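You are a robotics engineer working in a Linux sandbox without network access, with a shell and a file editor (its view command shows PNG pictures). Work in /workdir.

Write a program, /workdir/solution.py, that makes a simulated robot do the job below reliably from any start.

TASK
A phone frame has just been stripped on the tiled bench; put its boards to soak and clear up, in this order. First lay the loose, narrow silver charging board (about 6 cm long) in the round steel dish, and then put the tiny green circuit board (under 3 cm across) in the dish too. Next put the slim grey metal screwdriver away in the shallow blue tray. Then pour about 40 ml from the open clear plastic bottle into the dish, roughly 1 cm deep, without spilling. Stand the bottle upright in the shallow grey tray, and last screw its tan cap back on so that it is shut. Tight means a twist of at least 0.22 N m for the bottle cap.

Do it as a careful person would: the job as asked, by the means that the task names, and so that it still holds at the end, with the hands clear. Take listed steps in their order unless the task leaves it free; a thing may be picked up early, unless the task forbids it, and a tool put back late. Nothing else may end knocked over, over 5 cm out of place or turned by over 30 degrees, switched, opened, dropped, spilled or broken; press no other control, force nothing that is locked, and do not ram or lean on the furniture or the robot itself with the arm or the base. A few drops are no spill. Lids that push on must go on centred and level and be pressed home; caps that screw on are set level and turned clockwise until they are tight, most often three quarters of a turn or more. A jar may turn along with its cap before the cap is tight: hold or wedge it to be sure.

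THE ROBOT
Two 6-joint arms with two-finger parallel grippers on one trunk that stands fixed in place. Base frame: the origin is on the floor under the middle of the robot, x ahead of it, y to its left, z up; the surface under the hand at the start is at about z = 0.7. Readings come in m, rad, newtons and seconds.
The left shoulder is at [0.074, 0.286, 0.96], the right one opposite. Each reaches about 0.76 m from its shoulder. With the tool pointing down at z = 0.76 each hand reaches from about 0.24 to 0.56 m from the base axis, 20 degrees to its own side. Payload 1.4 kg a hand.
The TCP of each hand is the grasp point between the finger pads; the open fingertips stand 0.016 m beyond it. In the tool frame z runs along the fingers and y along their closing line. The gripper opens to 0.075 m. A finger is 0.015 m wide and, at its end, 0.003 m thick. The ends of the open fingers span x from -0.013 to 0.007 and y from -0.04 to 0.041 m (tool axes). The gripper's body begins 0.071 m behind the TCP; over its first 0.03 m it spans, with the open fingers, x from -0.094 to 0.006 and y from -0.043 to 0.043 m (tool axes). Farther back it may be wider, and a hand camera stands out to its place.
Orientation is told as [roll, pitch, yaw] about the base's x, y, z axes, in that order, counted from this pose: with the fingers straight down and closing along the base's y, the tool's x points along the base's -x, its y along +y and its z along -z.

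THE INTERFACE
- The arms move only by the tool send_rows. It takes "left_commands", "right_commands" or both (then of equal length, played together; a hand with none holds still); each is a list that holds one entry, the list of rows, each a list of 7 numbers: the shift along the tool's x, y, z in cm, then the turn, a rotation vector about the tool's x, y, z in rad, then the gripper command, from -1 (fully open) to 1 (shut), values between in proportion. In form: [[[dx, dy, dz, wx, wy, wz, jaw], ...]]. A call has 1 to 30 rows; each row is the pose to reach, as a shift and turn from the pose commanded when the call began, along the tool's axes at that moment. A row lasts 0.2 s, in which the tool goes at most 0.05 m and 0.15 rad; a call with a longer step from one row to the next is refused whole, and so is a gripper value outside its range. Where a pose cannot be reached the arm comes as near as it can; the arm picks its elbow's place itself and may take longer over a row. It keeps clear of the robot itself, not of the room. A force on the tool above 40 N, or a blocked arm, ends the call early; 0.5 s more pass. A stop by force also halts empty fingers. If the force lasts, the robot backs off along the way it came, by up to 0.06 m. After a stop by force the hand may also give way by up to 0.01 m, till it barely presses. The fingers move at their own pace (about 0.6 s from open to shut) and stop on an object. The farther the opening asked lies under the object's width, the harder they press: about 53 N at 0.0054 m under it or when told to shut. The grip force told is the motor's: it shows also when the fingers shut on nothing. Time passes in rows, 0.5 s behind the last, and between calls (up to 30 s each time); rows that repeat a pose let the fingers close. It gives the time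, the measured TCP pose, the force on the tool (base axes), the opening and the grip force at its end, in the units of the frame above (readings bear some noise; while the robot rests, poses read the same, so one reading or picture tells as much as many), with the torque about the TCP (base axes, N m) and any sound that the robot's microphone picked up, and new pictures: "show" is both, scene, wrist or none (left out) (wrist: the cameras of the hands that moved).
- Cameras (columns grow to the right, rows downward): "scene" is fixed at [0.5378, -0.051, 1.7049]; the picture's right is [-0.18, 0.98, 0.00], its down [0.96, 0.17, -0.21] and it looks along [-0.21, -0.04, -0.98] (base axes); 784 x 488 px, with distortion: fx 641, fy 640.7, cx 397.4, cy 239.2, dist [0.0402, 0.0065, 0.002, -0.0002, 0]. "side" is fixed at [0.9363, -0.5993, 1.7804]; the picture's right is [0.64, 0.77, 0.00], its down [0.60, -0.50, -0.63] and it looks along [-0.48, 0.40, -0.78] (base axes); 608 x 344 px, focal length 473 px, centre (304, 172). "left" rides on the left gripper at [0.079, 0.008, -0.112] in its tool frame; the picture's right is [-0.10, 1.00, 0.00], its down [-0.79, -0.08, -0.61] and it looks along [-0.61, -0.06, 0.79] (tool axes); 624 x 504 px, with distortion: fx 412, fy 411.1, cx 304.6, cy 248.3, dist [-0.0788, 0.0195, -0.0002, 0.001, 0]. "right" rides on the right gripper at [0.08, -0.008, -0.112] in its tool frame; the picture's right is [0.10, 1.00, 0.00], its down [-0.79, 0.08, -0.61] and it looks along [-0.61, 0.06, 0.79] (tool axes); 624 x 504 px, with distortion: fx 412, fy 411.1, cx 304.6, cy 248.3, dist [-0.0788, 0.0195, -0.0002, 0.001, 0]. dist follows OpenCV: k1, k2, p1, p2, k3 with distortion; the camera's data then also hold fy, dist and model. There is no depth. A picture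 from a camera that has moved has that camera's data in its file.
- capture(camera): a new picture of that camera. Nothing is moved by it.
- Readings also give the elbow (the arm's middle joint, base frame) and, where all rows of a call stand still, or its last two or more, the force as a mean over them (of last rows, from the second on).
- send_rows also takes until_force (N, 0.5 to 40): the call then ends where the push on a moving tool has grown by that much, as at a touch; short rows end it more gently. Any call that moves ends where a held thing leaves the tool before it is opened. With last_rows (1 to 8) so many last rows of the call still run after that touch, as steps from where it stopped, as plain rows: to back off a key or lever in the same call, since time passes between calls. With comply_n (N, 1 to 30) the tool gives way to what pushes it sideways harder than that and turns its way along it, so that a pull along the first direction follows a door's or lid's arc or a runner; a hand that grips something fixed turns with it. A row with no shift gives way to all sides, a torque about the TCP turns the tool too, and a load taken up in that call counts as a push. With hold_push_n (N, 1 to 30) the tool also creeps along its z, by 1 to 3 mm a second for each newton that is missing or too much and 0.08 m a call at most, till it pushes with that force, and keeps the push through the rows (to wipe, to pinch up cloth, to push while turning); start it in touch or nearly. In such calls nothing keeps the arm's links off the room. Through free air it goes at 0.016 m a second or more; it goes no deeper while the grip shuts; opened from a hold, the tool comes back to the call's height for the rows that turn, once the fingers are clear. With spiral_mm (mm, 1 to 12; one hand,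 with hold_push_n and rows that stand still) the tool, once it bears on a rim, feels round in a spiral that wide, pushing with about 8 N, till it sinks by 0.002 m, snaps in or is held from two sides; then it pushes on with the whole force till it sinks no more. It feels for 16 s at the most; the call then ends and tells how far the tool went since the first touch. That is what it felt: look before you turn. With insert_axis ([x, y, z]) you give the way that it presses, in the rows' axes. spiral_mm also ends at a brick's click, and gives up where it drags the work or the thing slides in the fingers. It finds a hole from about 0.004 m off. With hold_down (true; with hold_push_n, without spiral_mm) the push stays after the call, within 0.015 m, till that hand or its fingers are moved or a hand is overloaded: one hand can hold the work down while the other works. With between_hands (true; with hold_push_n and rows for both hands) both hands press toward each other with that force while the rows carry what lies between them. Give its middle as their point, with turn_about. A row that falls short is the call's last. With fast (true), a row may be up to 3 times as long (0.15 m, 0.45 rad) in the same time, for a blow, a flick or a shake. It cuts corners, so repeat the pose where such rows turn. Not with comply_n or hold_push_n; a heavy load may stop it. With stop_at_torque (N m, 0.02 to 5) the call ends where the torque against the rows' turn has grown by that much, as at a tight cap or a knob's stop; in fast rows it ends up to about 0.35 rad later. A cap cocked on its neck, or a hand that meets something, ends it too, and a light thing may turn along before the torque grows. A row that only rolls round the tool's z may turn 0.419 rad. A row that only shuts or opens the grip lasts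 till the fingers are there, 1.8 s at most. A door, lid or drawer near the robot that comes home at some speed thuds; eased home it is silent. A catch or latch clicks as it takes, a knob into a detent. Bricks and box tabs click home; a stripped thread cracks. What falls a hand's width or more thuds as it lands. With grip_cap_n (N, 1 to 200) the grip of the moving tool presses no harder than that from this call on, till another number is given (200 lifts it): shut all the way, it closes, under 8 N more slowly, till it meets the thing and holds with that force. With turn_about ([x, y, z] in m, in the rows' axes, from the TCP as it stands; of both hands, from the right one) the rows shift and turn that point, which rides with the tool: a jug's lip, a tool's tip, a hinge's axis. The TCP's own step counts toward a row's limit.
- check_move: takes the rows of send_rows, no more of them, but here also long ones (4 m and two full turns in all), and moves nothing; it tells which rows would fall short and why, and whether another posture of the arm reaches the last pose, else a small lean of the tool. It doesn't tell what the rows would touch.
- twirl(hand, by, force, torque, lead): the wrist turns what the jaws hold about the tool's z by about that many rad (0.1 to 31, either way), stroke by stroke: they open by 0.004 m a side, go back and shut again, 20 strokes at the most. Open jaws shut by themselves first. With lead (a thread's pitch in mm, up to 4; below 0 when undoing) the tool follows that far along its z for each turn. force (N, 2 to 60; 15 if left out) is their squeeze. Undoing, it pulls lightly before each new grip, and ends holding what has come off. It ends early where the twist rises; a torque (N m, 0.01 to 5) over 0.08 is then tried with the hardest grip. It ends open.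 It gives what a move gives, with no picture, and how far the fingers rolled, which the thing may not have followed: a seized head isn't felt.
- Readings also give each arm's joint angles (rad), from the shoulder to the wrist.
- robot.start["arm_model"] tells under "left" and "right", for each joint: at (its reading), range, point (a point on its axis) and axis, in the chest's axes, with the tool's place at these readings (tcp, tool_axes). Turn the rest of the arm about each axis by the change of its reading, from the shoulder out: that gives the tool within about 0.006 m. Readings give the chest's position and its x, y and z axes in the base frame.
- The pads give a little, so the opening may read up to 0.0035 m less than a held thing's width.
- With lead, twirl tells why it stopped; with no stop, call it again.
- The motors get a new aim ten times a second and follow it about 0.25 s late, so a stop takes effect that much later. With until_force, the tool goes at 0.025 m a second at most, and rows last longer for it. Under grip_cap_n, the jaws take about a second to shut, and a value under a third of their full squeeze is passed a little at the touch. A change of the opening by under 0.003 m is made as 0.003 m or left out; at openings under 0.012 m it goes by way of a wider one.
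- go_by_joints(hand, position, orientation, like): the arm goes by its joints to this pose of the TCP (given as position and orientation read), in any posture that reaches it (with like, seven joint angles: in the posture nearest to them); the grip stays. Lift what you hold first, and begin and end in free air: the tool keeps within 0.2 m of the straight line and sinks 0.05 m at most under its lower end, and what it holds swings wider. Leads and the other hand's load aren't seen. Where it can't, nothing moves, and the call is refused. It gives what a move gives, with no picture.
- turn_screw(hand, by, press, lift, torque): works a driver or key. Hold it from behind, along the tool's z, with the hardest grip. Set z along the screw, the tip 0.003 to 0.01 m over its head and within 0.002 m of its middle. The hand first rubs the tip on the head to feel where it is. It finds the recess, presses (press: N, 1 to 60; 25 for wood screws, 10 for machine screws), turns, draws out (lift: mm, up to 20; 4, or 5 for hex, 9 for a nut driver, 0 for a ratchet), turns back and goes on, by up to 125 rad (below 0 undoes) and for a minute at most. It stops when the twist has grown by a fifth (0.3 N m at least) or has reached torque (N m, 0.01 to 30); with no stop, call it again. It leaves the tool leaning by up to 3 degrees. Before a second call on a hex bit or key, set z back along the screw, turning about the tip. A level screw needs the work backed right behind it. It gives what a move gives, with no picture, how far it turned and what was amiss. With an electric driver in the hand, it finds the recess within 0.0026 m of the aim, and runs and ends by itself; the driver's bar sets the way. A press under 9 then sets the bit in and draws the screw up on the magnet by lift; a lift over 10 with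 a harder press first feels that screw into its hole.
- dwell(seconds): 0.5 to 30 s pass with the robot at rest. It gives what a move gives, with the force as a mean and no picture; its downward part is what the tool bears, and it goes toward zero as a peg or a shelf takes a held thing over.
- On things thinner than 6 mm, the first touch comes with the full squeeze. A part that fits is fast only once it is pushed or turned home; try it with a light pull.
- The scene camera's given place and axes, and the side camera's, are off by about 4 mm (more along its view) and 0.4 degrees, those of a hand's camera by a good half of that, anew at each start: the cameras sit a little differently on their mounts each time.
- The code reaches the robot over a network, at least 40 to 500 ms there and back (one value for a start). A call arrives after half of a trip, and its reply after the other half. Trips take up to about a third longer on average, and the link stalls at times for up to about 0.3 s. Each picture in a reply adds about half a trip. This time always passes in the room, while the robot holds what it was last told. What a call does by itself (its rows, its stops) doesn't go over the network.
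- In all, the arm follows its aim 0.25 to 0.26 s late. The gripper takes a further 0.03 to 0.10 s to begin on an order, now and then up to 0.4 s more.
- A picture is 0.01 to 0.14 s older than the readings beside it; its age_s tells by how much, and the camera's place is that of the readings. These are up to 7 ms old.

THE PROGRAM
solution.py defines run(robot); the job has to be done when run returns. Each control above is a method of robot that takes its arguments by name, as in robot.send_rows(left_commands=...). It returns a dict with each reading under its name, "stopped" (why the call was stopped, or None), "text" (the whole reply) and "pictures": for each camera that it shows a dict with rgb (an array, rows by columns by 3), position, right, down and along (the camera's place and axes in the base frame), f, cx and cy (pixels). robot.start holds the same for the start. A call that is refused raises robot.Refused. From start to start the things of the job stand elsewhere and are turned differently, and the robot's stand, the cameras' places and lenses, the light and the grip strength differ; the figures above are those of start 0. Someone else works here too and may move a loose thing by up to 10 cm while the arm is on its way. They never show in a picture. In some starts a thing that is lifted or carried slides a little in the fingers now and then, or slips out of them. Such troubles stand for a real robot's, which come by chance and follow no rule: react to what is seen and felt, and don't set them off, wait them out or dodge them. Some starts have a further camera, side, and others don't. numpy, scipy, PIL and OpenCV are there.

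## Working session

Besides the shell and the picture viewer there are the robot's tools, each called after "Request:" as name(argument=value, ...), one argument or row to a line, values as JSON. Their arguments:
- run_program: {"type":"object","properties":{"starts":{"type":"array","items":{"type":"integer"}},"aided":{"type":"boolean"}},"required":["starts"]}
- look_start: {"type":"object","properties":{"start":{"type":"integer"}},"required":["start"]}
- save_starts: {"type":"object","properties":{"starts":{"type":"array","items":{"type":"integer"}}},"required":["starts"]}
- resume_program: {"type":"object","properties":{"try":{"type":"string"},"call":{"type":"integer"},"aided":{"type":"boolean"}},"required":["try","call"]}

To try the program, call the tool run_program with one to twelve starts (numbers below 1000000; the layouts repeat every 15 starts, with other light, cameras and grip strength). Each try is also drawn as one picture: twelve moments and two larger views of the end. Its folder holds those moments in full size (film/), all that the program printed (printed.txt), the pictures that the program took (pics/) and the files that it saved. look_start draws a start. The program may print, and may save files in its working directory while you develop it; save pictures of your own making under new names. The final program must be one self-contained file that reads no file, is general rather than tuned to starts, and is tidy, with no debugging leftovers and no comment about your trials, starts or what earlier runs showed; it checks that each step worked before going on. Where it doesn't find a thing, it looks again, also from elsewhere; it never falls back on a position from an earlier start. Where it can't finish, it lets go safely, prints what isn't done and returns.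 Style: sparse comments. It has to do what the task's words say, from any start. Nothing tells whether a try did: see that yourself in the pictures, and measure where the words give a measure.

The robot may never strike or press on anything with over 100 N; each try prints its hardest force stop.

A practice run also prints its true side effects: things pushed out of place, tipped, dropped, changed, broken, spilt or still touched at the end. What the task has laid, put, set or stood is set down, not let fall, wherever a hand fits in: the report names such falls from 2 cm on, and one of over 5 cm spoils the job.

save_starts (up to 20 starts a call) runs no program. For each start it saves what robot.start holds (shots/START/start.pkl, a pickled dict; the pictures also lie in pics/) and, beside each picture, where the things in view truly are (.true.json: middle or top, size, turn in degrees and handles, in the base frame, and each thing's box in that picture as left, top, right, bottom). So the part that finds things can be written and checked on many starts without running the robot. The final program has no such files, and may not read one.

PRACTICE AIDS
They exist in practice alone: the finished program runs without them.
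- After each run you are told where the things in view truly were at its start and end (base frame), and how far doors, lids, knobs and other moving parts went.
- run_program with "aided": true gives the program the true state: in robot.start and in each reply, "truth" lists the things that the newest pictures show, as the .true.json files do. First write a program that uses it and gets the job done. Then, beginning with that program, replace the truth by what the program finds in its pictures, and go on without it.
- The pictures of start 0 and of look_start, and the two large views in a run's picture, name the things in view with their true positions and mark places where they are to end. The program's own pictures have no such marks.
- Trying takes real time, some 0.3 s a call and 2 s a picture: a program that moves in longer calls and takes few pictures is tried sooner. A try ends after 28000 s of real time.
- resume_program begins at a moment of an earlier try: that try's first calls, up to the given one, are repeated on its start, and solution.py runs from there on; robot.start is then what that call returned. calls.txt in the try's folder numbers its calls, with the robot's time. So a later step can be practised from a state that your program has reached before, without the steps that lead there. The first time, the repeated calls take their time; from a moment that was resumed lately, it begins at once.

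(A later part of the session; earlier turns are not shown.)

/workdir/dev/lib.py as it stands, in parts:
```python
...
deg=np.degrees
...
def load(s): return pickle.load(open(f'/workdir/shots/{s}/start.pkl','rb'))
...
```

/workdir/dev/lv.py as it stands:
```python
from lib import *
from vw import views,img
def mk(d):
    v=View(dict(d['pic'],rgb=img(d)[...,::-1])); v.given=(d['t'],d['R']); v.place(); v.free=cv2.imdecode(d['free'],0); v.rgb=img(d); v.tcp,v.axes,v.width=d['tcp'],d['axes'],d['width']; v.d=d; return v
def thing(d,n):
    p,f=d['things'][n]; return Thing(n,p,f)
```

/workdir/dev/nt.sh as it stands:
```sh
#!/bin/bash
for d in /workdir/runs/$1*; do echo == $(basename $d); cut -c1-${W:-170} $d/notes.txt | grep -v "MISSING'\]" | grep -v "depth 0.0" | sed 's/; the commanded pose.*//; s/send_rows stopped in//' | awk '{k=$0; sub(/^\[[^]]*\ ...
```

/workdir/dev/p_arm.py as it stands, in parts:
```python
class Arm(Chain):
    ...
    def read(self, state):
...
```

Request:
run_program(
  starts=[231,233,234,235,238,239],
  aided=true,
)

```text
start 231: the program ran to its end; ended at 732 s after 258 calls; force stops 0; side effects: none; picture: runs/048_start231/film.png
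truly, at the start (base frame, m): charging board middle [0.335, 0.094, 0.702], turned 16.0 degrees; dish top [0.518, -0.009, 0.704], turned -79.0 degrees; small circuit board middle [0.369, 0.186, 0.701], turned 161.0 degrees; steel alcohol dish middle [0.518, -0.009, 0.716], turned -79.0 degrees; grey precision screwdriver middle [0.342, 0.378, 0.704], turned 119.0 degrees; board tray top [0.57, 0.24, 0.702], turned -90.0 degrees; alcohol bottle middle [0.67, -0.278, 0.778], turned -24.0 degrees; scrap tray top [0.429, -0.212, 0.702], turned -58.0 degrees; grey scrap tray middle [0.429, -0.212, 0.712], turned -58.0 degrees; bottle cap middle [0.39, 0.04, 0.711], turned -90.0 degrees; blue board tray middle [0.57, 0.24, 0.712], turned -90.0 degrees
truly, at the end (base frame, m): charging board middle [0.515, -0.012, 0.706], turned 51.0 degrees; dish top [0.517, -0.011, 0.704], turned -78.0 degrees; small circuit board middle [0.52, -0.009, 0.707], turned 40.0 degrees; steel alcohol dish middle [0.517, -0.011, 0.716], turned -78.0 degrees; grey precision screwdriver middle [0.571, 0.244, 0.706], turned 70.0 degrees; board tray top [0.57, 0.24, 0.702], turned -90.0 degrees; alcohol bottle middle [0.435, -0.204, 0.78], turned 22.0 degrees; scrap tray top [0.429, -0.212, 0.702], turned -58.0 degrees; bottle cap middle [0.435, -0.204, 0.85], turned -13.0 degrees; grey scrap tray middle [0.429, -0.212, 0.712], turned -58.0 degrees; empty red can middle [0.616, 0.454, 0.768], turned -132.0 degrees
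truly, parts that move: foil tape tail turns from 0 (shut) to 100 (open) degrees: -0.2 at the start, -0.2 to -0.2 on the way, -0.2 at the end; foil tape tail turns from 0 (shut) to 100 (open) degrees: 0.2 at the start, 0.2 to 0.2 on the way, 0.2 at the end; near board catch slides from 0 (shut) to 1 (open) mm: -0 at the start, -0 to -0 on the way, -0 at the end; far board catch slides from 0 (shut) to 1 (open) mm: -0 at the start, -0 to -0 on the way, -0 at the end

start 233: the program ran to its end; ended at 672 s after 205 calls; force stops 0; side effects: none; picture: runs/048_start233/film.png
truly, at the start (base frame, m): charging board middle [0.252, 0.194, 0.702], turned 3.0 degrees; dish top [0.49, 0.074, 0.704], turned 12.0 degrees; small circuit board middle [0.325, 0.334, 0.701], turned 169.0 degrees; steel alcohol dish middle [0.49, 0.074, 0.716], turned 12.0 degrees; grey precision screwdriver middle [0.388, 0.196, 0.704], turned 140.0 degrees; board tray top [0.52, 0.24, 0.702], turned -90.0 degrees; alcohol bottle middle [0.604, -0.235, 0.778], turned 60.0 degrees; scrap tray top [0.352, -0.109, 0.702], turned -23.0 degrees; bottle cap middle [0.34, 0.04, 0.711], turned -90.0 degrees; grey scrap tray middle [0.352, -0.109, 0.712], turned -23.0 degrees; blue board tray middle [0.52, 0.24, 0.712], turned -90.0 degrees; foil tape strip middle [0.584, 0.038, 0.702], turned -90.0 degrees; foil tape tail middle [0.604, 0.038, 0.702], turned to -0.2 degrees (shut 0.0, open 100.0); stripped phone frame middle [0.6, 0.0, 0.703], turned -90.0 degrees; foil tape tail middle [0.62, 0.038, 0.702], turned to 0.2 degrees (shut 0.0, open 100.0)
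truly, at the end (base frame, m): charging board middle [0.252, 0.194, 0.702], turned 3.0 degrees; dish top [0.49, 0.074, 0.704], turned 12.0 degrees; small circuit board middle [0.325, 0.334, 0.701], turned 169.0 degrees; steel alcohol dish middle [0.49, 0.074, 0.716], turned 12.0 degrees; grey precision screwdriver middle [0.388, 0.196, 0.704], turned 140.0 degrees; board tray top [0.52, 0.24, 0.702], turned -90.0 degrees; alcohol bottle middle [0.604, -0.235, 0.778], turned 60.0 degrees; scrap tray top [0.352, -0.109, 0.702], turned -23.0 degrees; empty red can middle [0.566, 0.454, 0.768], turned -132.0 degrees; grey scrap tray middle [0.352, -0.109, 0.712], turned -23.0 degrees; sponge middle [0.43, -0.708, 0.716]; blue board tray middle [0.52, 0.24, 0.712], turned -90.0 degrees
truly, parts that move: foil tape tail turns from 0 (shut) to 100 (open) degrees: -0.2 at the start, -0.2 to -0.2 on the way, -0.2 at the end; foil tape tail turns from 0 (shut) to 100 (open) degrees: 0.2 at the start, 0.2 to 0.2 on the way, 0.2 at the end; near board catch slides from 0 (shut) to 1 (open) mm: -0 at the start, -0 to -0 on the way, -0 at the end; far board catch slides from 0 (shut) to 1 (open) mm: -0 at the start, -0 to -0 on the way, -0 at the end; foil tape tail turns from 0 (shut) to 100 (open) degrees: -0.2 at the start, -0.2 to -0.2 on the way, -0.2 at the end; curved tweezers arm turns from 0 (shut) to 4 (open) degrees: -0 at the start, -0 to -0 on the way, -0 at the end; pliers handle turns from 0 (shut) to 38 (open) degrees: 0 at the start, 0 to 0 on the way, 0 at the end
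Trying again: the charger is not between the fingers.
Trying again: the charger is not between the fingers.
Trying again: the charger is not between the fingers.
Trying again: the charger is not between the fingers.
Trying again: the charger is not between the fingers.
Trying again: the charger is not between the fingers.
Trying again: the charger is not between the fingers.
Trying again: the charger is not between the fingers.
Trying again: the charger is not between the fingers.
Trying again: the charger is not to be seen.
Stopping: it would not work after several tries. Not done: laying the charging board in the dish; putting the small board in the dish; putting the screwdriver in the blue tray; pouring 40 ml into the dish; standing the bottle in the grey tray; screwing the cap on; tightening the cap.

start 234: the program ran to its end; ended at 750 s after 296 calls; force stops 0; side effects: none; picture: runs/048_start234/film.png
truly, at the start (base frame, m): charging board middle [0.343, 0.098, 0.702], turned -170.0 degrees; dish top [0.452, -0.013, 0.704], turned -92.0 degrees; small circuit board middle [0.331, 0.276, 0.701], turned -65.0 degrees; steel alcohol dish middle [0.452, -0.013, 0.716], turned -92.0 degrees; grey precision screwdriver middle [0.409, 0.135, 0.704], turned 124.0 degrees; board tray top [0.52, 0.19, 0.702], turned -90.0 degrees; alcohol bottle middle [0.537, -0.345, 0.778], turned -128.0 degrees; scrap tray top [0.379, -0.233, 0.702], turned -109.0 degrees; grey scrap tray middle [0.379, -0.233, 0.712], turned -109.0 degrees; bottle cap middle [0.34, -0.01, 0.711], turned -90.0 degrees; stripped phone frame middle [0.6, -0.05, 0.703], turned -90.0 degrees; foil tape strip middle [0.584, -0.012, 0.702], turned -90.0 degrees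; blue board tray middle [0.52, 0.19, 0.712], turned -90.0 degrees; foil tape tail middle [0.604, -0.012, 0.702], turned to -0.2 degrees (shut 0.0, open 100.0); foil tape tail middle [0.62, -0.012, 0.702], turned to 0.2 degrees (shut 0.0, open 100.0)
truly, at the end (base frame, m): charging board middle [0.449, -0.011, 0.706], turned 140.0 degrees; dish top [0.452, -0.013, 0.704], turned -92.0 degrees; small circuit board middle [0.456, -0.02, 0.708], turned -63.0 degrees; steel alcohol dish middle [0.452, -0.013, 0.716], turned -92.0 degrees; grey precision screwdriver middle [0.517, 0.193, 0.706], turned 109.0 degrees; board tray top [0.52, 0.19, 0.702], turned -90.0 degrees; alcohol bottle middle [0.371, -0.234, 0.78], turned -86.0 degrees; scrap tray top [0.379, -0.233, 0.702], turned -109.0 degrees; bottle cap middle [0.371, -0.234, 0.85], turned 37.0 degrees; grey scrap tray middle [0.379, -0.233, 0.712], turned -109.0 degrees; empty red can middle [0.566, 0.404, 0.768], turned -132.0 degrees
truly, parts that move: foil tape tail turns from 0 (shut) to 100 (open) degrees: -0.2 at the start, -0.2 to -0.2 on the way, -0.2 at the end; foil tape tail turns from 0 (shut) to 100 (open) degrees: 0.2 at the start, 0.2 to 0.2 on the way, 0.2 at the end; foil tape tail turns from 0 (shut) to 100 (open) degrees: -0.2 at the start, -0.2 to -0.2 on the way, -0.2 at the end; near board catch slides from 0 (shut) to 1 (open) mm: -0 at the start, -0 to -0 on the way, -0 at the end; curved tweezers arm turns from 0 (shut) to 4 (open) degrees: -0 at the start, -0 to -0 on the way, -0 at the end; far board catch slides from 0 (shut) to 1 (open) mm: -0 at the start, -0 to -0 on the way, -0 at the end
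Trying again: the cap does not go over the neck.

start 235: the program ran to its end; ended at 754 s after 285 calls; force stops 0; side effects: none; picture: runs/048_start235/film.png
truly, at the start (base frame, m): charging board middle [0.264, 0.091, 0.702], turned 109.0 degrees; dish top [0.487, 0.097, 0.704], turned 70.0 degrees; small circuit board middle [0.296, 0.279, 0.701], turned 133.0 degrees; steel alcohol dish middle [0.487, 0.097, 0.716], turned 70.0 degrees; grey precision screwdriver middle [0.402, 0.366, 0.704], turned -115.0 degrees; board tray top [0.52, 0.29, 0.702], turned -90.0 degrees; alcohol bottle middle [0.66, -0.189, 0.778], turned 103.0 degrees; scrap tray top [0.382, -0.047, 0.702], turned -176.0 degrees; bottle cap middle [0.34, 0.09, 0.711], turned -90.0 degrees; grey scrap tray middle [0.382, -0.047, 0.712], turned -176.0 degrees; blue board tray middle [0.52, 0.29, 0.712], turned -90.0 degrees; foil tape strip middle [0.584, 0.088, 0.702], turned -90.0 degrees; foil tape tail middle [0.604, 0.088, 0.702], turned to -0.2 degrees (shut 0.0, open 100.0); stripped phone frame middle [0.6, 0.05, 0.703], turned -90.0 degrees; foil tape tail middle [0.62, 0.088, 0.702], turned to 0.2 degrees (shut 0.0, open 100.0); empty red can middle [0.566, 0.504, 0.768], turned -132.0 degrees
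truly, at the end (base frame, m): charging board middle [0.489, 0.097, 0.706], turned 149.0 degrees; dish top [0.487, 0.097, 0.704], turned 69.0 degrees; small circuit board middle [0.487, 0.102, 0.708], turned 73.0 degrees; steel alcohol dish middle [0.487, 0.097, 0.716], turned 69.0 degrees; grey precision screwdriver middle [0.515, 0.286, 0.706], turned -110.0 degrees; board tray top [0.52, 0.29, 0.702], turned -90.0 degrees; alcohol bottle middle [0.41, -0.066, 0.78], turned -165.0 degrees; scrap tray top [0.382, -0.048, 0.702], turned -176.0 degrees; sponge middle [0.43, -0.658, 0.716]; empty red can middle [0.566, 0.504, 0.768], turned -132.0 degrees; blue board tray middle [0.52, 0.29, 0.712], turned -90.0 degrees; bottle cap middle [0.41, -0.066, 0.851], turned 74.0 degrees; blue phone cover middle [0.325, -0.745, 0.711], turned 0.0 degrees; blue donor phone middle [0.325, -0.745, 0.706], turned 0.0 degrees; donor phone screen middle [0.325, -0.745, 0.701], slid to 0.0001 (shut 0.0, open 0.001)
truly, parts that move: foil tape tail turns from 0 (shut) to 100 (open) degrees: -0.2 at the start, -0.2 to -0.2 on the way, -0.2 at the end; foil tape tail turns from 0 (shut) to 100 (open) degrees: 0.2 at the start, 0.2 to 0.2 on the way, 0.2 at the end; far board catch slides from 0 (shut) to 1 (open) mm: -0 at the start, -0 to -0 on the way, -0 at the end; near board catch slides from 0 (shut) to 1 (open) mm: -0 at the start, -0 to -0 on the way, -0 at the end; foil tape tail turns from 0 (shut) to 100 (open) degrees: -0.2 at the start, -0.2 to -0.2 on the way, -0.2 at the end; donor phone screen slides from 0 (shut) to 1 (open) mm: 0.1 at the start, 0.1 to 0.1 on the way, 0.1 at the end
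Trying again: the bottle is not between the fingers.
Trying again: the bottle is not where it was seen.
Trying again: the bottle is not where it was seen.
Trying again: the bottle is not where it was seen.
Trying again: the bottle is not where it was seen.
Trying again: the bottle is not where it was seen.
Trying again: the bottle is not where it was seen.
Trying again: the bottle is not where it was seen.
Trying again: the bottle is not between the fingers.
Trying again: the bottle is not where it was seen.
Stopping: it would not work after several tries. Not done: tightening the cap.

start 238: the program ran to its end; ended at 613 s after 248 calls; force stops 0; side effects: none; picture: runs/048_start238/film.png
truly, at the start (base frame, m): charging board middle [0.422, 0.05, 0.702], turned -97.0 degrees; dish top [0.504, -0.06, 0.704], turned -126.0 degrees; small circuit board middle [0.346, 0.096, 0.701], turned -121.0 degrees; steel alcohol dish middle [0.504, -0.06, 0.716], turned -126.0 degrees; grey precision screwdriver middle [0.403, 0.3, 0.704], turned -116.0 degrees; board tray top [0.57, 0.14, 0.702], turned -90.0 degrees; alcohol bottle middle [0.633, -0.307, 0.778], turned 133.0 degrees; scrap tray top [0.432, -0.292, 0.702], turned 148.0 degrees; grey scrap tray middle [0.432, -0.292, 0.712], turned 148.0 degrees; bottle cap middle [0.39, -0.06, 0.711], turned -90.0 degrees; empty red can middle [0.616, 0.354, 0.768], turned -132.0 degrees
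truly, at the end (base frame, m): charging board middle [0.504, -0.06, 0.706], turned -120.0 degrees; dish top [0.504, -0.06, 0.704], turned -126.0 degrees; small circuit board middle [0.499, -0.063, 0.707], turned 133.0 degrees; steel alcohol dish middle [0.504, -0.06, 0.716], turned -126.0 degrees; grey precision screwdriver middle [0.568, 0.137, 0.706], turned -89.0 degrees; board tray top [0.57, 0.14, 0.702], turned -90.0 degrees; alcohol bottle middle [0.414, -0.295, 0.78], turned -170.0 degrees; scrap tray top [0.432, -0.292, 0.702], turned 148.0 degrees; bottle cap middle [0.413, -0.295, 0.85], turned 22.0 degrees; grey scrap tray middle [0.432, -0.292, 0.712], turned 148.0 degrees
truly, parts that move: foil tape tail turns from 0 (shut) to 100 (open) degrees: -0.2 at the start, -0.2 to -0.2 on the way, -0.2 at the end; foil tape tail turns from 0 (shut) to 100 (open) degrees: 0.2 at the start, 0.2 to 0.2 on the way, 0.2 at the end; far board catch slides from 0 (shut) to 1 (open) mm: -0 at the start, -0 to -0 on the way, -0 at the end; foil tape tail turns from 0 (shut) to 100 (open) degrees: -0.2 at the start, -0.2 to -0.2 on the way, -0.2 at the end; near board catch slides from 0 (shut) to 1 (open) mm: -0 at the start, -0 to -0 on the way, -0 at the end

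start 239: the program ran to its end; ended at 863 s after 412 calls; force stops 0; side effects: none; picture: runs/048_start239/film.png
truly, at the start (base frame, m): charging board middle [0.371, 0.168, 0.702], turned -150.0 degrees; dish top [0.475, 0.025, 0.704], turned 95.0 degrees; small circuit board middle [0.458, 0.103, 0.701], turned 138.0 degrees; steel alcohol dish middle [0.475, 0.025, 0.716], turned 95.0 degrees; grey precision screwdriver middle [0.296, 0.19, 0.704], turned 115.0 degrees; board tray top [0.52, 0.24, 0.702], turned -90.0 degrees; alcohol bottle middle [0.69, -0.175, 0.778], turned 75.0 degrees; scrap tray top [0.329, -0.25, 0.702], turned 92.0 degrees; grey scrap tray middle [0.329, -0.25, 0.712], turned 92.0 degrees; bottle cap middle [0.34, 0.04, 0.711], turned -90.0 degrees; blue board tray middle [0.52, 0.24, 0.712], turned -90.0 degrees; foil tape strip middle [0.584, 0.038, 0.702], turned -90.0 degrees; stripped phone frame middle [0.6, 0.0, 0.703], turned -90.0 degrees; foil tape tail middle [0.604, 0.038, 0.702], turned to -0.2 degrees (shut 0.0, open 100.0); foil tape tail middle [0.62, 0.038, 0.702], turned to 0.2 degrees (shut 0.0, open 100.0)
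truly, at the end (base frame, m): charging board middle [0.476, 0.027, 0.706], turned 150.0 degrees; dish top [0.475, 0.025, 0.704], turned 95.0 degrees; small circuit board middle [0.465, 0.036, 0.706], turned 59.0 degrees; steel alcohol dish middle [0.475, 0.025, 0.716], turned 95.0 degrees; grey precision screwdriver middle [0.518, 0.241, 0.706], turned 110.0 degrees; board tray top [0.524, 0.242, 0.702], turned -90.0 degrees; alcohol bottle middle [0.319, -0.242, 0.78], turned 63.0 degrees; scrap tray top [0.332, -0.251, 0.702], turned 92.0 degrees; bottle cap middle [0.319, -0.242, 0.85], turned -44.0 degrees; grey scrap tray middle [0.332, -0.251, 0.712], turned 92.0 degrees; empty red can middle [0.566, 0.454, 0.768], turned -132.0 degrees; sponge middle [0.43, -0.708, 0.716]; blue board tray middle [0.524, 0.242, 0.712], turned -90.0 degrees
truly, parts that move: foil tape tail turns from 0 (shut) to 100 (open) degrees: -0.2 at the start, -0.2 to -0.2 on the way, -0.2 at the end; foil tape tail turns from 0 (shut) to 100 (open) degrees: 0.2 at the start, 0.2 to 0.2 on the way, 0.2 at the end; foil tape tail turns from 0 (shut) to 100 (open) degrees: -0.2 at the start, -0.2 to -0.2 on the way, -0.2 at the end; far board catch slides from 0 (shut) to 1 (open) mm: -0 at the start, -0 to -0 on the way, -0 at the end; near board catch slides from 0 (shut) to 1 (open) mm: -0 at the start, -0 to -0 on the way, -0 at the end; curved tweezers arm turns from 0 (shut) to 4 (open) degrees: -0 at the start, -0 to -0 on the way, -0 at the end; straight tweezers arm turns from 0 (shut) to 4 (open) degrees: -0 at the start, -0 to -0 on the way, -0 at the end
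Trying again: the cap does not go over the neck.
Trying again: the cap does not go over the neck.
```

```bash
cd /workdir/dev; W=150 ./nt.sh 048_start233 | head -24; W=150 X='depth|held bottle' ./nt.sh 048_start235 | sed -n '/stood/,$p' | head -50
```

```text
== 048_start233
[39 119s] calib [ 0.4  0.8 -0.4  2.   2.9 -1.8] [-0.2 -0.2  0.1 -2.  -0.7  1.3] eye [-3.9 -2.5  4.3] [-2.2 -0.  -0.2] noise [1.4 1.8 1.9] 16 err [-2.5
[41 125s] survey ['can err [-16.   4.] ']
[43 139s] look left charger err [-5.2 -5.9] -1.0
[47 152s] >>> Trying again: the charger is not between the fingers.
[53 175s] look left charger err [-5.3 -5.9] -1.0
[59 191s] >>> Trying again: the charger is not between the fingers.
[65 215s] look left charger err [-4. -6.] -5.0
[72 232s] >>> Trying again: the charger is not between the fingers.
[82 266s] look left charger err [-4.4 -6.3] -3.0
[86 279s] >>> Trying again: the charger is not between the fingers.
[100 326s] look left charger err [-5.4 -6.4] -1.0
[104 338s] >>> Trying again: the charger is not between the fingers.
[114 372s] look left charger err [-4.6 -3. ] 0.0
[120 388s] >>> Trying again: the charger is not between the fingers.
[128 416s] look left charger err [-4.8 -2.2] 0.0
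[132 429s] >>> Trying again: the charger is not between the fingers.
[144 469s] look left charger err [-4.8 -6.3] -1.0
[148 482s] >>> Trying again: the charger is not between the fingers.
[164 536s] look left charger err [-4.9 -6.4] -1.0
[170 551s] >>> Trying again: the charger is not between the fingers.
[203 665s] >>> Trying again: the charger is not to be seen.
[204 669s] >>> Stopping: it would not work after several tries. Not done: laying the charging board in the dish; putting the small board in the dish; 
[171 488s] stood [('bottle', [0.381, -0.02, 0.78], 0, 177.0), ('grey tray', [0.382, -0.047, 0.712], 0, -176.0)]
[176 506s] look right cap err [-5.3  2.4] 
[184 520s] picked cap w 0.0322 lean 0.0
[187 529s] held cap [1. 1. 1.] tilt 1 vs 1
[187 529s] bottle err [-1.9 -1.2]  dz 2.3
[189 531s] held cap [2. 2. 1.] tilt 1 vs 1
[191 536s] held cap [ 2.  1. -0.] tilt 1 vs 0
[191 536s] bottle err [-0.8 -0.8]  dz 1.3
[191 536s] probe [0. 0.] missed []
[198 544s] held cap [3. 1. 1.] tilt 0 vs 0
[198 544s] seated cap-bottle [1.0, 0.0, 74.0] yaw b 177.0 c-b 76.0 tilts 0 0 [ 1. -0. 16.]
[203 556s] held cap [3. 3. 2.] tilt 1 vs 0
[203 556s] twist 100..-100 at -100 m 0.05 z -21.2 cap-bottle [0.0, 1.0, 71.0] yaw b 170.0 c-b 243.0 tilts 1 1
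[209 571s] bottle err [-14.9   8.9]  dz -2.6
[213 580s] across err [-14.1   9.1] 
[216 583s] across err [-14.1   9.1] 
[223 594s] >>> Trying again: the bottle is not between the fingers.
[232 617s] >>> Trying again: the bottle is not where it was seen.
[236 629s] >>> Trying again: the bottle is not where it was seen.
[240 642s] >>> Trying again: the bottle is not where it was seen.
[244 653s] >>> Trying again: the bottle is not where it was seen.
[248 665s] >>> Trying again: the bottle is not where it was seen.
[252 677s] >>> Trying again: the bottle is not where it was seen.
[256 689s] >>> Trying again: the bottle is not where it was seen.
[260 701s] bottle err [-25.5  44.6]  dz 0.8
[264 710s] across err [-24.3  44.9] 
[267 713s] across err [-22.8  45.2] 
[274 723s] >>> Trying again: the bottle is not between the fingers.
[283 747s] >>> Trying again: the bottle is not where it was seen.
[284 750s] >>> Stopping: it would not work after several tries. Not done: tightening the cap.
```

```bash
cd /workdir/dev; cat t32.py t34.py; python t32.py 048_start233 42 48; python t34.py 048_start233 43
```

```text
from lib import *
import glob
d=glob.glob('/workdir/runs/%s*'%sys.argv[1])[0]; C=pickle.load(open(d+'/calls.pkl','rb')); key=sys.argv[4] if sys.argv[4:] else 'bottle'
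for i,(n,k,o) in list(enumerate(C,1))[int(sys.argv[2])-1:int(sys.argv[3])]:
    if n=='send_rows':
        h='left' if 'left_commands' in k else 'right'
        print(i,h[0],len(k[h+'_commands'][0]),o[h+'_position'],'yaw %.0f'%deg(o[h+'_orientation'][2]),'F',o[h+'_contact_force'],'M',o[h+'_moment'][2],'w',o[h+'_grip_width'],o[h+'_grasp_force'],np.round(o[h+'_joint angles'],2)[[0,1,3,4,5,6]] if os.environ.get('Q') else '',(o['stopped'] or '')[-90:-40])
    else: print(i,n,[(t['name'][-6:],t['centre'],t['yaw']) for t in o.get('truth',[]) if key in t['name']])
from lv import *
V={v['n']:v for v in views(sys.argv[1])}
ims=[]
for n in map(int,sys.argv[2:]):
    im=img(V[n]); ims.append(im)
cv2.imwrite('/tmp/a.png',np.hstack([cv2.resize(i,(624,504)) for i in ims]))
42 l 17 [0.2391, 0.1875, 0.7649] yaw -81 F [0.3, 0.5, 2.4] M 0.02 w 0.0342 0.1  
43 capture [('bottle', [0.604, -0.235, 0.778], 60.0), ('le cap', [0.34, 0.04, 0.711], -90.0)]
44 l 5 [0.2425, 0.187, 0.7212] yaw -86 F [0.3, 1.1, 2.8] M 0.04 w 0.0342 0.1  
45 l 6 [0.2436, 0.1879, 0.714] yaw -86 F [-3.2, 1.8, 6.9] M -0.06 w 0.0342 0.1  
46 l 5 [0.2437, 0.1878, 0.7133] yaw -86 F [-2.6, -1.1, 13.5] M -0.04 w 0.0339 0.0  
47 l 5 [0.2448, 0.1876, 0.7131] yaw -86 F [-2.2, -1.5, 13.2] M -0.07 w 0.0278 22.1  
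48 l 3 [0.2394, 0.188, 0.7139] yaw -86 F [-3.2, -2.4, 15.2] M -0.03 w 0.0394 0.1  
```

View /tmp/a.png

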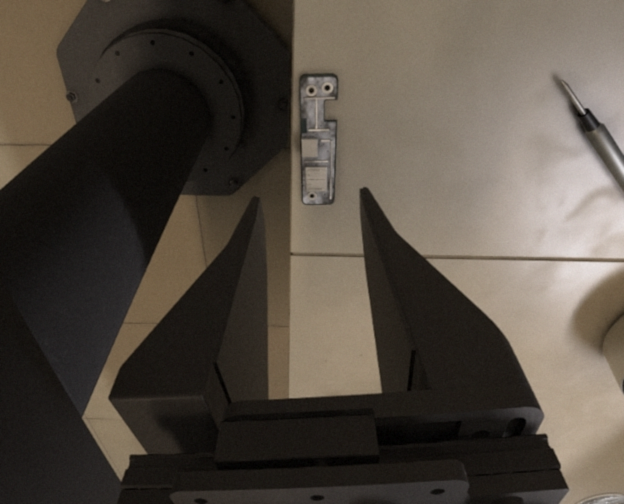

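```bash
cd /workdir/dev; python t32.py 048_start235 208 233 "ol bottle" | cut -c1-170; python t34.py 048_start235 209 232; grep -h dragged ../runs/04*/notes.txt
```

```text
208 r 19 [0.3787, -0.0154, 0.9045] yaw -17 F [-4.8, -4.0, -1.4] M -0.01 w 0.0562 0.1  
209 capture [('bottle', [0.379, -0.022, 0.78], 169.0)]
210 r 8 [0.367, -0.0057, 0.8543] yaw -15 F [0.8, -0.6, 2.3] M 0.04 w 0.0562 0.1  
211 l 21 [0.3451, 0.0782, 0.8126] yaw -63 F [0.7, 1.5, 2.3] M 0.03 w 0.0751 0.0  
212 l 2 [0.3439, 0.0762, 0.8138] yaw -65 F [-0.1, -0.3, -2.3] M 0.01 w 0.0751 0.0  
213 capture [('bottle', [0.379, -0.022, 0.78], 169.0)]
214 l 2 [0.3474, 0.0802, 0.8136] yaw -63 F [-1.6, -1.2, 0.1] M 0.06 w 0.0751 0.1  
215 l 3 [0.3545, 0.0513, 0.8086] yaw -66 F [0.3, 0.7, 3.2] M -0.05 w 0.0751 0.0  
216 capture [('bottle', [0.379, -0.022, 0.78], 169.0)]
217 l 2 [0.355, 0.0542, 0.8071] yaw -65 F [1.2, -2.0, -1.8] M 0.01 w 0.0751 0.0  
218 l 2 [0.3538, 0.0434, 0.8042] yaw -65 F [-1.5, 1.8, 2.7] M -0.02 w 0.0751 0.0  
219 l 2 [0.3585, 0.0465, 0.8038] yaw -64 F [-1.2, 0.5, 2.7] M 0.01 w 0.0751 0.1  
220 l 2 [0.3544, 0.044, 0.8048] yaw -64 F [0.9, -0.6, -3.5] M 0.06 w 0.0751 0.0  
221 l 2 [0.3542, 0.0435, 0.8043] yaw -66 F [0.4, 1.4, 0.2] M 0.01 w 0.0751 0.0  
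222 l 12 [0.372, -0.0057, 0.7944] yaw -67 F [-0.4, 2.4, 3.6] M 0.03 w 0.0751 0.1  
223 l 4 [0.3731, 0.0035, 0.7884] yaw -41 F [3.1, 7.3, 1.1] M -0.05 w 0.002 54.1  
224 l 3 [0.3705, -0.0004, 0.7856] yaw -58 F [-0.1, 3.9, -0.4] M -0.05 w 0.014 1.1  
225 l 7 [0.3571, 0.0415, 0.7956] yaw -56 F [0.3, -1.6, -3.5] M 0.09 w 0.0139 0.0  
226 l 7 [0.344, 0.0825, 0.8081] yaw -55 F [-1.1, -2.1, -2.0] M 0.08 w 0.0139 0.1  
227 r 3 [0.3673, -0.0082, 0.8523] yaw -15 F [1.4, 0.1, 1.2] M 0.04 w 0.0682 0.2  
228 r 7 [0.3656, -0.0087, 0.8954] yaw -14 F [1.0, 0.5, -2.2] M -0.01 w 0.0682 0.1  
229 l 21 [0.2258, 0.4273, 0.9685] yaw 1 F [-0.2, -0.7, -1.9] M 0.04 w 0.0139 0.0  
230 r 19 [0.2218, -0.4285, 0.9703] yaw 1 F [3.2, -0.1, 1.4] M -0.03 w 0.0682 0.0  
231 l 19 [0.3663, -0.0056, 0.9003] yaw 60 F [-4.1, 4.1, -0.5] M -0.06 w 0.0567 0.1  
232 capture [('bottle', [0.409, -0.065, 0.78], -165.0)]
233 l 3 [0.3665, -0.0053, 0.9005] yaw 60 F [0.5, -0.2, 0.2] M 0.03 w 0.0688 0.0  
[209 444s] dragged ('chip', 'dish')
[232 492s] dragged ('chip', 'dish')
[242 518s] dragged ('chip', 'dish')
[298 623s] dragged ('chip', 'dish')
[309 651s] dragged ('chip', 'dish')
[535 1040s] dragged ('chip', 'dish')
[175 340s] dragged ('chip', 'dish')
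[185 364s] dragged ('chip', 'dish')
[395 694s] dragged ('chip', 'dish')
[408 722s] dragged ('chip', 'dish')
[70 178s] dragged ('chip', 'dish')
[69 192s] dragged ('chip', 'dish')
```

View /tmp/a.png

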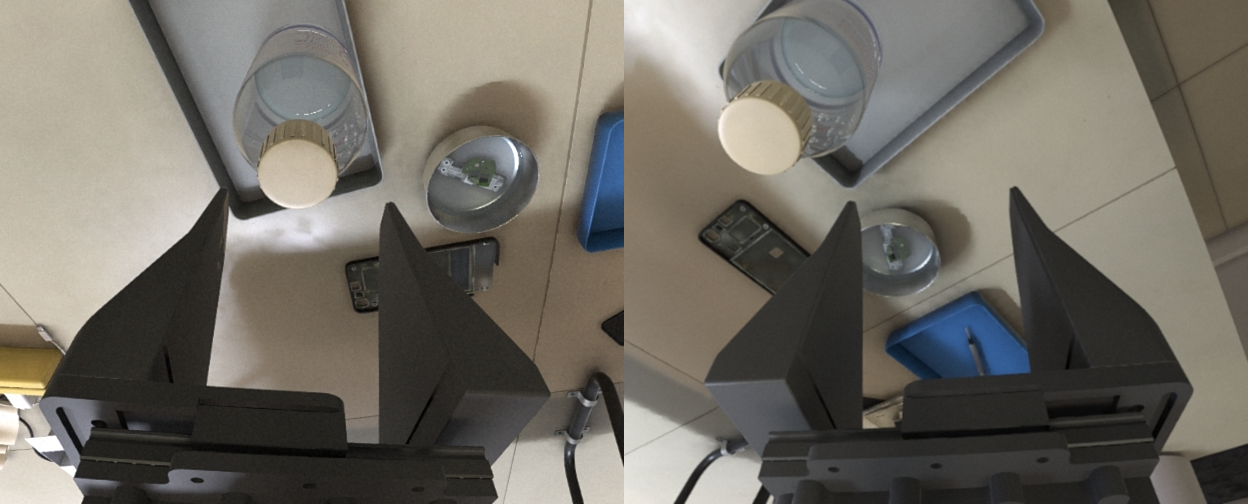

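```bash
cd /workdir/dev; for s in 231 234 238 239; do W=130 X='depth|held bottle|held cap|stopped|row ' ./nt.sh 048_start$s | sed -n '1p;/stood/,$p' | sed 's/array//; s/missed //' | awk '/probe/{sub(/^\[[^]]*\] probe/,""); printf "%s;",$0; next}{print}'; done
```

```text
== 048_start231
[175 552s] stood [('bottle', [0.438, -0.199, 0.78], 0, 33.0), ('grey tray', [0.429, -0.212, 0.712], 0, -58.0)]
[179 567s] look right cap err [-4.1  1. ] 
[184 580s] picked cap w 0.032 lean 0.0
[187 589s] bottle err [-3.3 -3.9]  dz 1.5
[191 597s] bottle err [-1.2 -3.8]  dz 0.8
 [0. 0.] []; [-0.4  0.4] [([ 0.2, -0.3])]; [-0.4  0.4] [([ 1. , -0.3])];[212 630s] seated cap-bottle [0.0, -1.0, 74.0] yaw b 33.0 c-b 235.0 tilts 1 1 [ 0.4  0.  16. ]
[217 644s] twist 100..-100 at -100 m 0.05 z -22.0 cap-bottle [0.0, 1.0, 71.0] yaw b 20.0 c-b 48.0 tilts 1 0
[223 660s] bottle err [-0.8 -4.2]  dz -1.0
[227 672s] across err [-0.7 -4.2] 
[230 675s] across err [-1.5 -4.9] 
[245 702s] twist 0..-105 at -84 m 0.00 z -22.3 cap-bottle [0.0, 0.0, 70.0] yaw b 18.0 c-b 325.0 tilts 0 0
[248 705s] twist -84..-105 at -85 m -0.02 z -22.4 cap-bottle [0.0, 0.0, 70.0] yaw b 17.0 c-b 325.0 tilts 0 0
[255 720s] bottle err [-2.5 -4.9]  dz -1.2
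[256 720s] tight True cap-bottle [0.0, 0.0, 70.0] yaw b 22.0 c-b 325.0 tilts 0 0
== 048_start234
[170 509s] stood [('bottle', [0.379, -0.233, 0.78], 0, -90.0), ('grey tray', [0.379, -0.233, 0.712], 0, -109.0)]
[174 522s] look right cap err [ 0.2 -1.8] 
[182 538s] picked cap w 0.0323 lean 1.0
[184 544s] bottle err [-0.7 -3.9]  dz 1.8
[188 551s] bottle err [ 0.2 -3.6]  dz 0.5
 [0. 0.] []; [0. 0.] [([2. , 0.1])]; [0. 0.] [([3.5, 0.4])]; [0.4 0. ] [([-1. , -0.2])]; [0.  0.8] [([ 0.1, -0.4])]; [ 0.4 -1.2] [([0. , 0.7])]; [0.4 1.2] [([ 0.1, -0.8])]; [-0.8  1.2] [([1.9, 0.8])];[236 626s] >>> Trying again: the cap does not go over the neck.
[240 636s] bottle err [-0.9 -3.7]  dz 3.6
[244 644s] bottle err [-0.1 -3.3]  dz 0.9
 [0. 0.] [];[251 654s] seated cap-bottle [0.0, 0.0, 75.0] yaw b -90.0 c-b 32.0 tilts 1 0 [-0.6 -0.  16. ]
[256 667s] twist 100..-100 at -100 m 0.02 z -20.9 cap-bottle [0.0, 0.0, 71.0] yaw b -94.0 c-b 197.0 tilts 0 0
[262 682s] bottle err [-0.8 -4.2]  dz 1.7
[266 694s] across err [ 0.7 -2.9] 
[269 697s] across err [ 0.3 -3.3] 
[283 721s] twist 0..-105 at -76 m 0.08 z -21.3 cap-bottle [-1.0, -1.0, 70.0] yaw b -96.0 c-b 122.0 tilts 0 0
[286 724s] twist -76..-105 at -77 m 0.07 z -21.4 cap-bottle [0.0, 0.0, 70.0] yaw b -97.0 c-b 123.0 tilts 0 0
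[293 738s] bottle err [-0.2 -2.9]  dz 2.9
[294 738s] tight True cap-bottle [0.0, 0.0, 70.0] yaw b -86.0 c-b 123.0 tilts 0 0
== 048_start238
[180 489s] stood [('bottle', [0.428, -0.29, 0.78], 0, -176.0), ('grey tray', [0.432, -0.292, 0.712], 0, 148.0)]
[184 500s] look right cap err [0.4 6.4] 
[190 511s] picked cap w 0.0319 lean 0.0
[192 517s] bottle err [0.1 3. ]  dz 2.5
[196 523s] bottle err [0.3 3.1]  dz 1.2
 [0. 0.] [];[202 530s] seated cap-bottle [0.0, 0.0, 77.0] yaw b -176.0 c-b 102.0 tilts 0 0 [ 1.6  0.  16. ]
[207 542s] twist 100..-100 at -100 m 0.10 z -21.7 cap-bottle [0.0, 0.0, 71.0] yaw b 178.0 c-b 269.0 tilts 0 0
[213 555s] bottle err [0.7 2.5]  dz 1.6
[218 566s] across err [1.6 4. ] 
[221 569s] across err [1.1 3.2] 
[234 589s] twist 30..-90 at -48 m 0.06 z -19.6 cap-bottle [-1.0, 0.0, 70.0] yaw b 175.0 c-b 191.0 tilts 1 0
[237 590s] twist -48..-90 at -49 m 0.10 z -19.5 cap-bottle [-1.0, 0.0, 70.0] yaw b 174.0 c-b 192.0 tilts 1 0
[244 602s] bottle err [1.3 3. ]  dz -2.8
[245 602s] tight True cap-bottle [-1.0, 0.0, 70.0] yaw b -170.0 c-b 192.0 tilts 0 0
== 048_start239
[178 488s] stood [('bottle', [0.322, -0.246, 0.78], 0, 127.0), ('grey tray', [0.329, -0.25, 0.712], 0, 92.0)]
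[182 501s] look right cap err [-4.6  1.8] 
[190 515s] picked cap w 0.0321 lean -0.0
[193 523s] bottle err [-2.3 -2.1]  dz 3.1
[197 529s] bottle err [-2.3 -1.9]  dz 2.6
 [0. 0.] []; [-0.4  0. ] [([0.6, 0.2])]; [-0.8 -0.4] [([0.4, 0.2])]; [-0.8  0.8] [([-1.2, -0.7])]; [-0.8  1.2] [([-0.4, -0.2])]; [ 0.8 -1.2] [([0.2, 1.9])]; [-1.2  0.8] [([ 0. , -0.8])]; [-1.2  1.2] [([-2.6,  0. ])];[253 607s] >>> Trying again: the cap does not go over the neck.
[257 617s] bottle err [-3.  -1.6]  dz 2.9
[261 624s] bottle err [-2.7 -1.3]  dz 2.0
 [0. 0.] []; [-0.4 -0.4] [([0.7, 0.5])]; [-0.4  0. ] [([ 0.4, -1.5])]; [-0.8  0.4] [([-0.2, -0.7])]; [-1.2  0. ] [([-0.4,  0.8])]; [-1.2 -0.4] [([-1.9,  0.9])]; [ 1.2 -0.4] [([-1.8, -1.1])]; [-0.8  0. ] [([ 0.9, -0.8])];[317 702s] >>> Trying again: the cap does not go over the neck.
[321 711s] bottle err [-2.5 -1.7]  dz 3.2
[325 718s] bottle err [-2.4 -1.5]  dz 2.6
 [0. 0.] []; [-0.4 -0.4] [([0.4, 0.5])]; [-0.8  0. ] [([ 0.4, -1. ])]; [-0.8  0.8] [([-0.7, -0.3])]; [0.  1.2] [([-1.6,  0.8])];[360 766s] seated cap-bottle [-1.0, 0.0, 82.0] yaw b 127.0 c-b 162.0 tilts 2 0 [-0.2  0.  16. ]
[365 778s] twist 100..-100 at -100 m 0.07 z -22.8 cap-bottle [-1.0, -2.0, 71.0] yaw b 66.0 c-b 24.0 tilts 1 1
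[371 791s] bottle err [-2.  -2.4]  dz 3.3
[375 801s] across err [-2.5 -2.5] 
[378 804s] across err [-2.3 -2.5] 
[389 820s] twist -30..-105 at -104 m 0.07 z -20.6 cap-bottle [1.0, 0.0, 71.0] yaw b 65.0 c-b 310.0 tilts 1 0
[399 838s] twist -30..-105 at -89 m 0.07 z -18.5 cap-bottle [0.0, 0.0, 70.0] yaw b 64.0 c-b 252.0 tilts 0 0
[402 840s] twist -89..-105 at -90 m 0.04 z -18.9 cap-bottle [0.0, 0.0, 70.0] yaw b 63.0 c-b 253.0 tilts 0 0
[409 853s] bottle err [-2.1 -3.8]  dz 0.3
[410 853s] tight True cap-bottle [0.0, 0.0, 70.0] yaw b 63.0 c-b 253.0 tilts 0 0
```

```bash
cd /workdir/dev; cat > t56.py <<'E'
from lib import *
import glob,re
for d in sorted(sum([glob.glob('/workdir/runs/%s*'%a) for a in sys.argv[1:]],[])):
    N=open(d+'/notes.txt').read(); C=pickle.load(open(d+'/calls.pkl','rb'))
    pr=[int(x) for x in re.findall(r'\[(\d+) \d+s\] probe',N)]; se=re.findall(r'\[(\d+) \d+s\] seated',N)
    if not se: continue
    se=int(se[-1]); h='left' if 'left_commands' in C[se-2][1] else 'right'
    P=lambda i:np.array(C[i-1][2][h+'_position'])*1e3; F=lambda i:np.array(C[i-1][2][h+'_contact_force'])
    O=lambda i:deg(C[i-1][2][h+'_orientation'])
    ref=P(se-2); print(d[-12:],h,'in at',ref,'before',(P(se-3)-ref).round(1),'after',(P(se-1)-ref).round(1),'Fz',F(se-2)[2],F(se-1)[2])
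    for a,b in zip(pr,pr[1:]):
        i=min((i for i in range(a+1,b+1) if C[i-1][0]=='send_rows' and h+'_commands' in C[i-1][1]),key=lambda i:P(i)[2])
        print('     %d before'%i,(P(i-1)-ref).round(1),'miss',(P(i)-ref).round(1),'F',F(i),'ori',(O(i)-O(se-2)).round(1))
E
python t56.py 047 048
```

```text
047_start228 right in at [ 338.3 -179.4  870.5] before [ 0.1  0.  11.1] after [ -3.5  -1.3 -14.9] Fz 5.2 2.2
     199 before [0.6 0.  0.4] miss [ 0.8 -0.7 -0.2] F [ 1.4  2.3 11.4] ori [-0.1  0.3 -0.4]
047_start229 right in at [ 373.2 -133.   870.4] before [-1.2 -0.2  8.2] after [  1.6   2.  -12.5] Fz 5.7 1.7
047_start230 right in at [ 351.3 -261.2  871.9] before [-2.   0.   8.7] after [ -1.6   0.7 -10.9] Fz 5.0 2.2
     199 before [-0.2  1.3  0.2] miss [ 0.6  0.5 -0.4] F [-1.2  1.4 10.6] ori [-0.5  0.3  0.2]
     206 before [-1.5  0.8  0.1] miss [-0.7  0.2 -0.2] F [-0.4  2.1  9.6] ori [-0.6  0.1  0.1]
     213 before [-1.2 -0.1  0.2] miss [ 1.8 -2.5 -0.3] F [ 2.2  1.4 10.3] ori [-0.7  1.2  0.1]
     220 before [-0.7  0.9  0. ] miss [ 0.4 -1.1 -0.4] F [ 2.7  1.9 10.5] ori [-0.5  0.7  0. ]
047_start236 right in at [ 438.8 -298.3  870.6] before [ 0.1 -0.5 12.8] after [ 0.4 -0.1 -7.8] Fz 0.9 1.9
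     205 before [ 0.8 -1.1  3.9] miss [ 1.7 -1.5  3.1] F [4.3 1.2 9. ] ori [-0.4  0.2  0.1]
047_start237 right in at [ 303.3 -159.5  872.6] before [-2.6 -0.7  8.4] after [ -2.2  -1.5 -11.3] Fz 5.4 1.9
048_start231 right in at [ 438.3 -200.7  870.1] before [-4.4  1.3  5.6] after [ -4.    2.1 -14.8] Fz 5.1 1.8
     197 before [-2.2  0.   0. ] miss [-2.1 -0.4 -0.4] F [1.5 1.8 9.9] ori [ 0.5 -0.4 -0.2]
     204 before [-1.5  0.1 -0.2] miss [-1.2 -0.9 -0.4] F [ 2.7  1.1 10.4] ori [ 0.3 -0.1 -0.1]
048_start234 right in at [ 383.2 -235.   867.5] before [-0.3 -0.4 13.2] after [ 0.6 -1.2 -8.9] Fz 2.3 2.3
     193 before [-2.8 -1.9 11.8] miss [-0.4 -0.4  4.3] F [-1.1 -2.   5.7] ori [-0.5  0.3  0. ]
     199 before [-2.9 -0.4 12.2] miss [1.  0.  4.4] F [1.7 0.1 4.8] ori [-1.   0.4  0.2]
     205 before [-4.2 -1.3 12.6] miss [-3.1 -0.9  4.6] F [ 2.1 -0.4  5.2] ori [-0.5  0.3  0.1]
     211 before [-4.8 -0.8 11. ] miss [-2.3 -1.   4.4] F [ 0.  -0.4  6. ] ori [-0.5  0.2  0. ]
     217 before [-4.1  0.  12.4] miss [-2.1  0.1  4.6] F [ 2.1 -0.4  5.5] ori [-0.4  0.3  0.2]
     223 before [-3.7 -2.  12.6] miss [-2.4 -1.5  4.5] F [1.1 0.5 6.7] ori [-0.5 -0.1 -0.2]
     229 before [-3.4  0.5 12.2] miss [-0.7  0.4  4.5] F [1.3 0.5 5.3] ori [-0.8  0.5  0.5]
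     235 before [-6.   0.5 12.7] miss [-3.1 -0.1  4.6] F [ 0.4 -0.1  6.3] ori [-0.5  0.3  0.3]
048_start235 right in at [382.7 -14.6 867.4] before [ 0.  -0.6 15.4] after [ 0.2  0.1 -4.5] Fz 0.8 -0.5
048_start238 right in at [ 428.1 -288.5  870. ] before [ 0.7  0.6 13.3] after [ 0.   0.2 -7.2] Fz 1.9 2.0
048_start239 right in at [ 326.  -246.2  874.4] before [-0.7 -1.2 11. ] after [ 0.9 -0.9 -8.2] Fz 1.7 1.4
     203 before [-5.1 -3.  -0.1] miss [-4.4 -2.9 -0.6] F [0.4 1.7 9.8] ori [-0.6  0.2  0.1]
     210 before [-5.9 -1.6  0.1] miss [-5.3 -1.5 -0.6] F [-1.5 -0.7  7.6] ori [-0.8  0.2  0.1]
     217 before [-7.3 -2.4  0. ] miss [-5.7 -3.  -0.5] F [-0.2  1.2  9.4] ori [-0.5  0.6  0. ]
     224 before [-6.3 -3.4 -0.2] miss [-5.1 -2.4 -0.7] F [0.5 0.3 9.8] ori [-0.5  0.8 -0.1]
     231 before [-6.   0.1 -0.1] miss [-0.7  1.1 -0.6] F [ 2.5 -0.2  7.7] ori [-1.9  0.9  0.8]
     238 before [-6.  -3.2 -0.1] miss [-2.7 -2.9 -0.4] F [-1.4 -0.1  9.2] ori [-1.   0.3 -0.5]
     244 before [-8.8 -0.4 10.3] miss [-8.3 -3.3 -0.3] F [-0.3  0.3  3.1] ori [-0.3  0.2 -0.1]
     252 before [-7.  -0.1 -0.2] miss [-1.3  0.2 -0.4] F [0.7 0.4 8.6] ori [-1.9  0.6  0.5]
     267 before [-1.9 -1.6 -1.3] miss [-0.9 -3.1 -2.1] F [0.6 2.9 9.9] ori [-0.5  0.3 -0.4]
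     274 before [-2.3 -3.4 -1.3] miss [-1.6 -3.2 -2. ] F [ 0.6  0.7 10.3] ori [-0.8  0.5 -0.4]
     281 before [-2.9 -2.8 -1.1] miss [-2.  -2.7 -1.8] F [1.3 0.  8.8] ori [-0.7  0.5 -0.1]
     288 before [-3.1 -1.2 -0.9] miss [-1.  -0.3 -2.1] F [1.9 0.5 9.8] ori [-1.   0.8  0. ]
     295 before [-4.6 -1.1 -0.2] miss [ 5.4  0.7 -0.7] F [-1.2 -1.3  7.6] ori [-2.8  0.5  0.1]
     302 before [-4.  -4.4 -1.3] miss [-3.1 -3.  -2. ] F [ 0.9 -0.3  8.5] ori [-0.3  0.4 -0.4]
     309 before [-1.8 -2.6 -1.4] miss [-1.  -2.7 -2. ] F [ 0.4 -0.3  8.5] ori [-0.6  0.4 -0.2]
     316 before [-3.  -1.6 -1.3] miss [-0.6 -1.4 -2.1] F [-0.8 -0.1  9. ] ori [-0.9  0.5  0.1]
     331 before [ 0.3 -1.7 -0.6] miss [ 1.7 -2.1 -1.6] F [ 0.6 -0.8  9.3] ori [-0.7  0.2 -0.4]
     338 before [ 0.5 -3.1 -1. ] miss [ 1.2 -2.9 -1.9] F [0.4 0.6 8.1] ori [-0.3  0.3 -0.3]
     345 before [-1.  -2.4 -1.1] miss [ 0.5 -2.3 -1.9] F [ 0.3 -0.4  9.3] ori [-0.7  0.4 -0.1]
     352 before [-1.6 -2.6 -1.4] miss [ 0.4 -2.7 -2.2] F [-2.6  0.1  8. ] ori [-0.9  0.2 -0.3]
```

```bash
cd /workdir; grep -l spiral dev/*.py runs/*/solution.py 2>/dev/null | head; grep -h -i "spiral\|felt" runs/*/notes.txt runs/*/printed.txt 2>/dev/null | cut -c1-260 | head -14; grep "held cap" runs/048_start239/notes.txt | head -4
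```

```text
runs/009_start0/solution.py
spiral p [ 0.4109 -0.2934  0.8784] err [-1.1  0.4 -1.7] [-1.3 -1.3 -0.2] w 0.0319 26.2 F [-1.5 -0.3 10.2] M [ 0.18  0.11 -0.05] t 183.2
[193 523s] held cap [2. 2. 2.] tilt 1 vs 0
[195 525s] held cap [2. 2. 2.] tilt 1 vs 0
[197 529s] held cap [2. 0. 2.] tilt 1 vs 1
[257 617s] held cap [2. 2. 2.] tilt 1 vs 0
```

```bash
cd /workdir; grep -n -B12 -A8 spiral runs/009_start0/solution.py | cut -c1-200; grep -A6 -B3 spiral runs/009_start0/printed.txt | cut -c1-330; grep -i spiral runs/009_start0/calls.txt | cut -c1-400
```

```text
243-def tr(r, cam='side', names=('alcohol bottle', 'bottle cap')):
244-    o = r.capture(camera=cam)
245-    print('    ', ' | '.join('%s %s yaw %s tilt %s z %s' % (t['name'][-6:], t['centre'], t['yaw'], t.get('tilt'), t.get('foot_top_z')) for t in o['truth'] if t['name'] in names))
246-def arms(r):
247-    L, A = Arm(r, 'left'), Arm(r, 'right')
248-    L.offset = rad([-0.45, 0.87, -0.77, 1.15, 0.12, -1.26]); A.offset = rad([-0.49, 0.52, -0.01, 0.64, -0.71, -3.14])
249-    return L, A
250-def main(r):
251-    L, A = arms(r); A.jaw = 1.
252-    p, R = A.pose(); tr(r, 'right')
253-    p = p - UP * .0095
254-    A.line(p, R, step=.003, touch=True); rep(A, 'down', p, R); tr(r, 'right')
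255:    o = A.send([[0, 0, 0, 0, 0, 0, 1]] * 5, hold_push_n=8, spiral_mm=4); print(o['text']); rep(A, 'spiral', p, R); tr(r, 'right')
256-    for k in range(3):
257-        o = r.twirl(hand='right', by=1.5, force=20, torque=.3, lead=3); A.read(o); print(o['text'].split('\n')[0]); rep(A, 'twirl', p, R); tr(r, 'right')
the right tool went since the first touch: [-0.0002, 0.0001, -0.0003]
chest position: [-0.0001, 0.0001, 0.9601]
chest axes: [[1.0, 0.0, 0.0002], [0.0, 1.0, -0.0001], [-0.0002, 0.0001, 1.0]]
spiral p [ 0.4109 -0.2934  0.8784] err [-1.1  0.4 -1.7] [-1.3 -1.3 -0.2] w 0.0319 26.2 F [-1.5 -0.3 10.2] M [ 0.18  0.11 -0.05] t 183.2
     bottle [0.412, -0.294, 0.78] yaw 106.0 tilt 0 z [0.701, 0.858] | le cap [0.411, -0.296, 0.868] yaw -65.0 tilt 2 z [0.856, 0.88]
  [call 6 twirl] None ['heard: thud, thud', 'fingers rolled: 1.501', 'strokes: 2']
t: 190.5
twirl p [ 0.4039 -0.2883  0.8602] err [ -8.2   5.5 -19.8] [ -0.5   0.8 -85. ] w 0.049 0.1 F [-0.2 -0.9  1.3] M [-0.05  0.01  0.07] t 190.5
     bottle [0.409, -0.292, 0.78] yaw 86.0 tilt 0 z [0.702, 0.858]
  [call 8 twirl] the grip shut on nothing ['fingers rolled: 1.082', 'strokes: 3', 'stopped: the grip shut on nothing']
```

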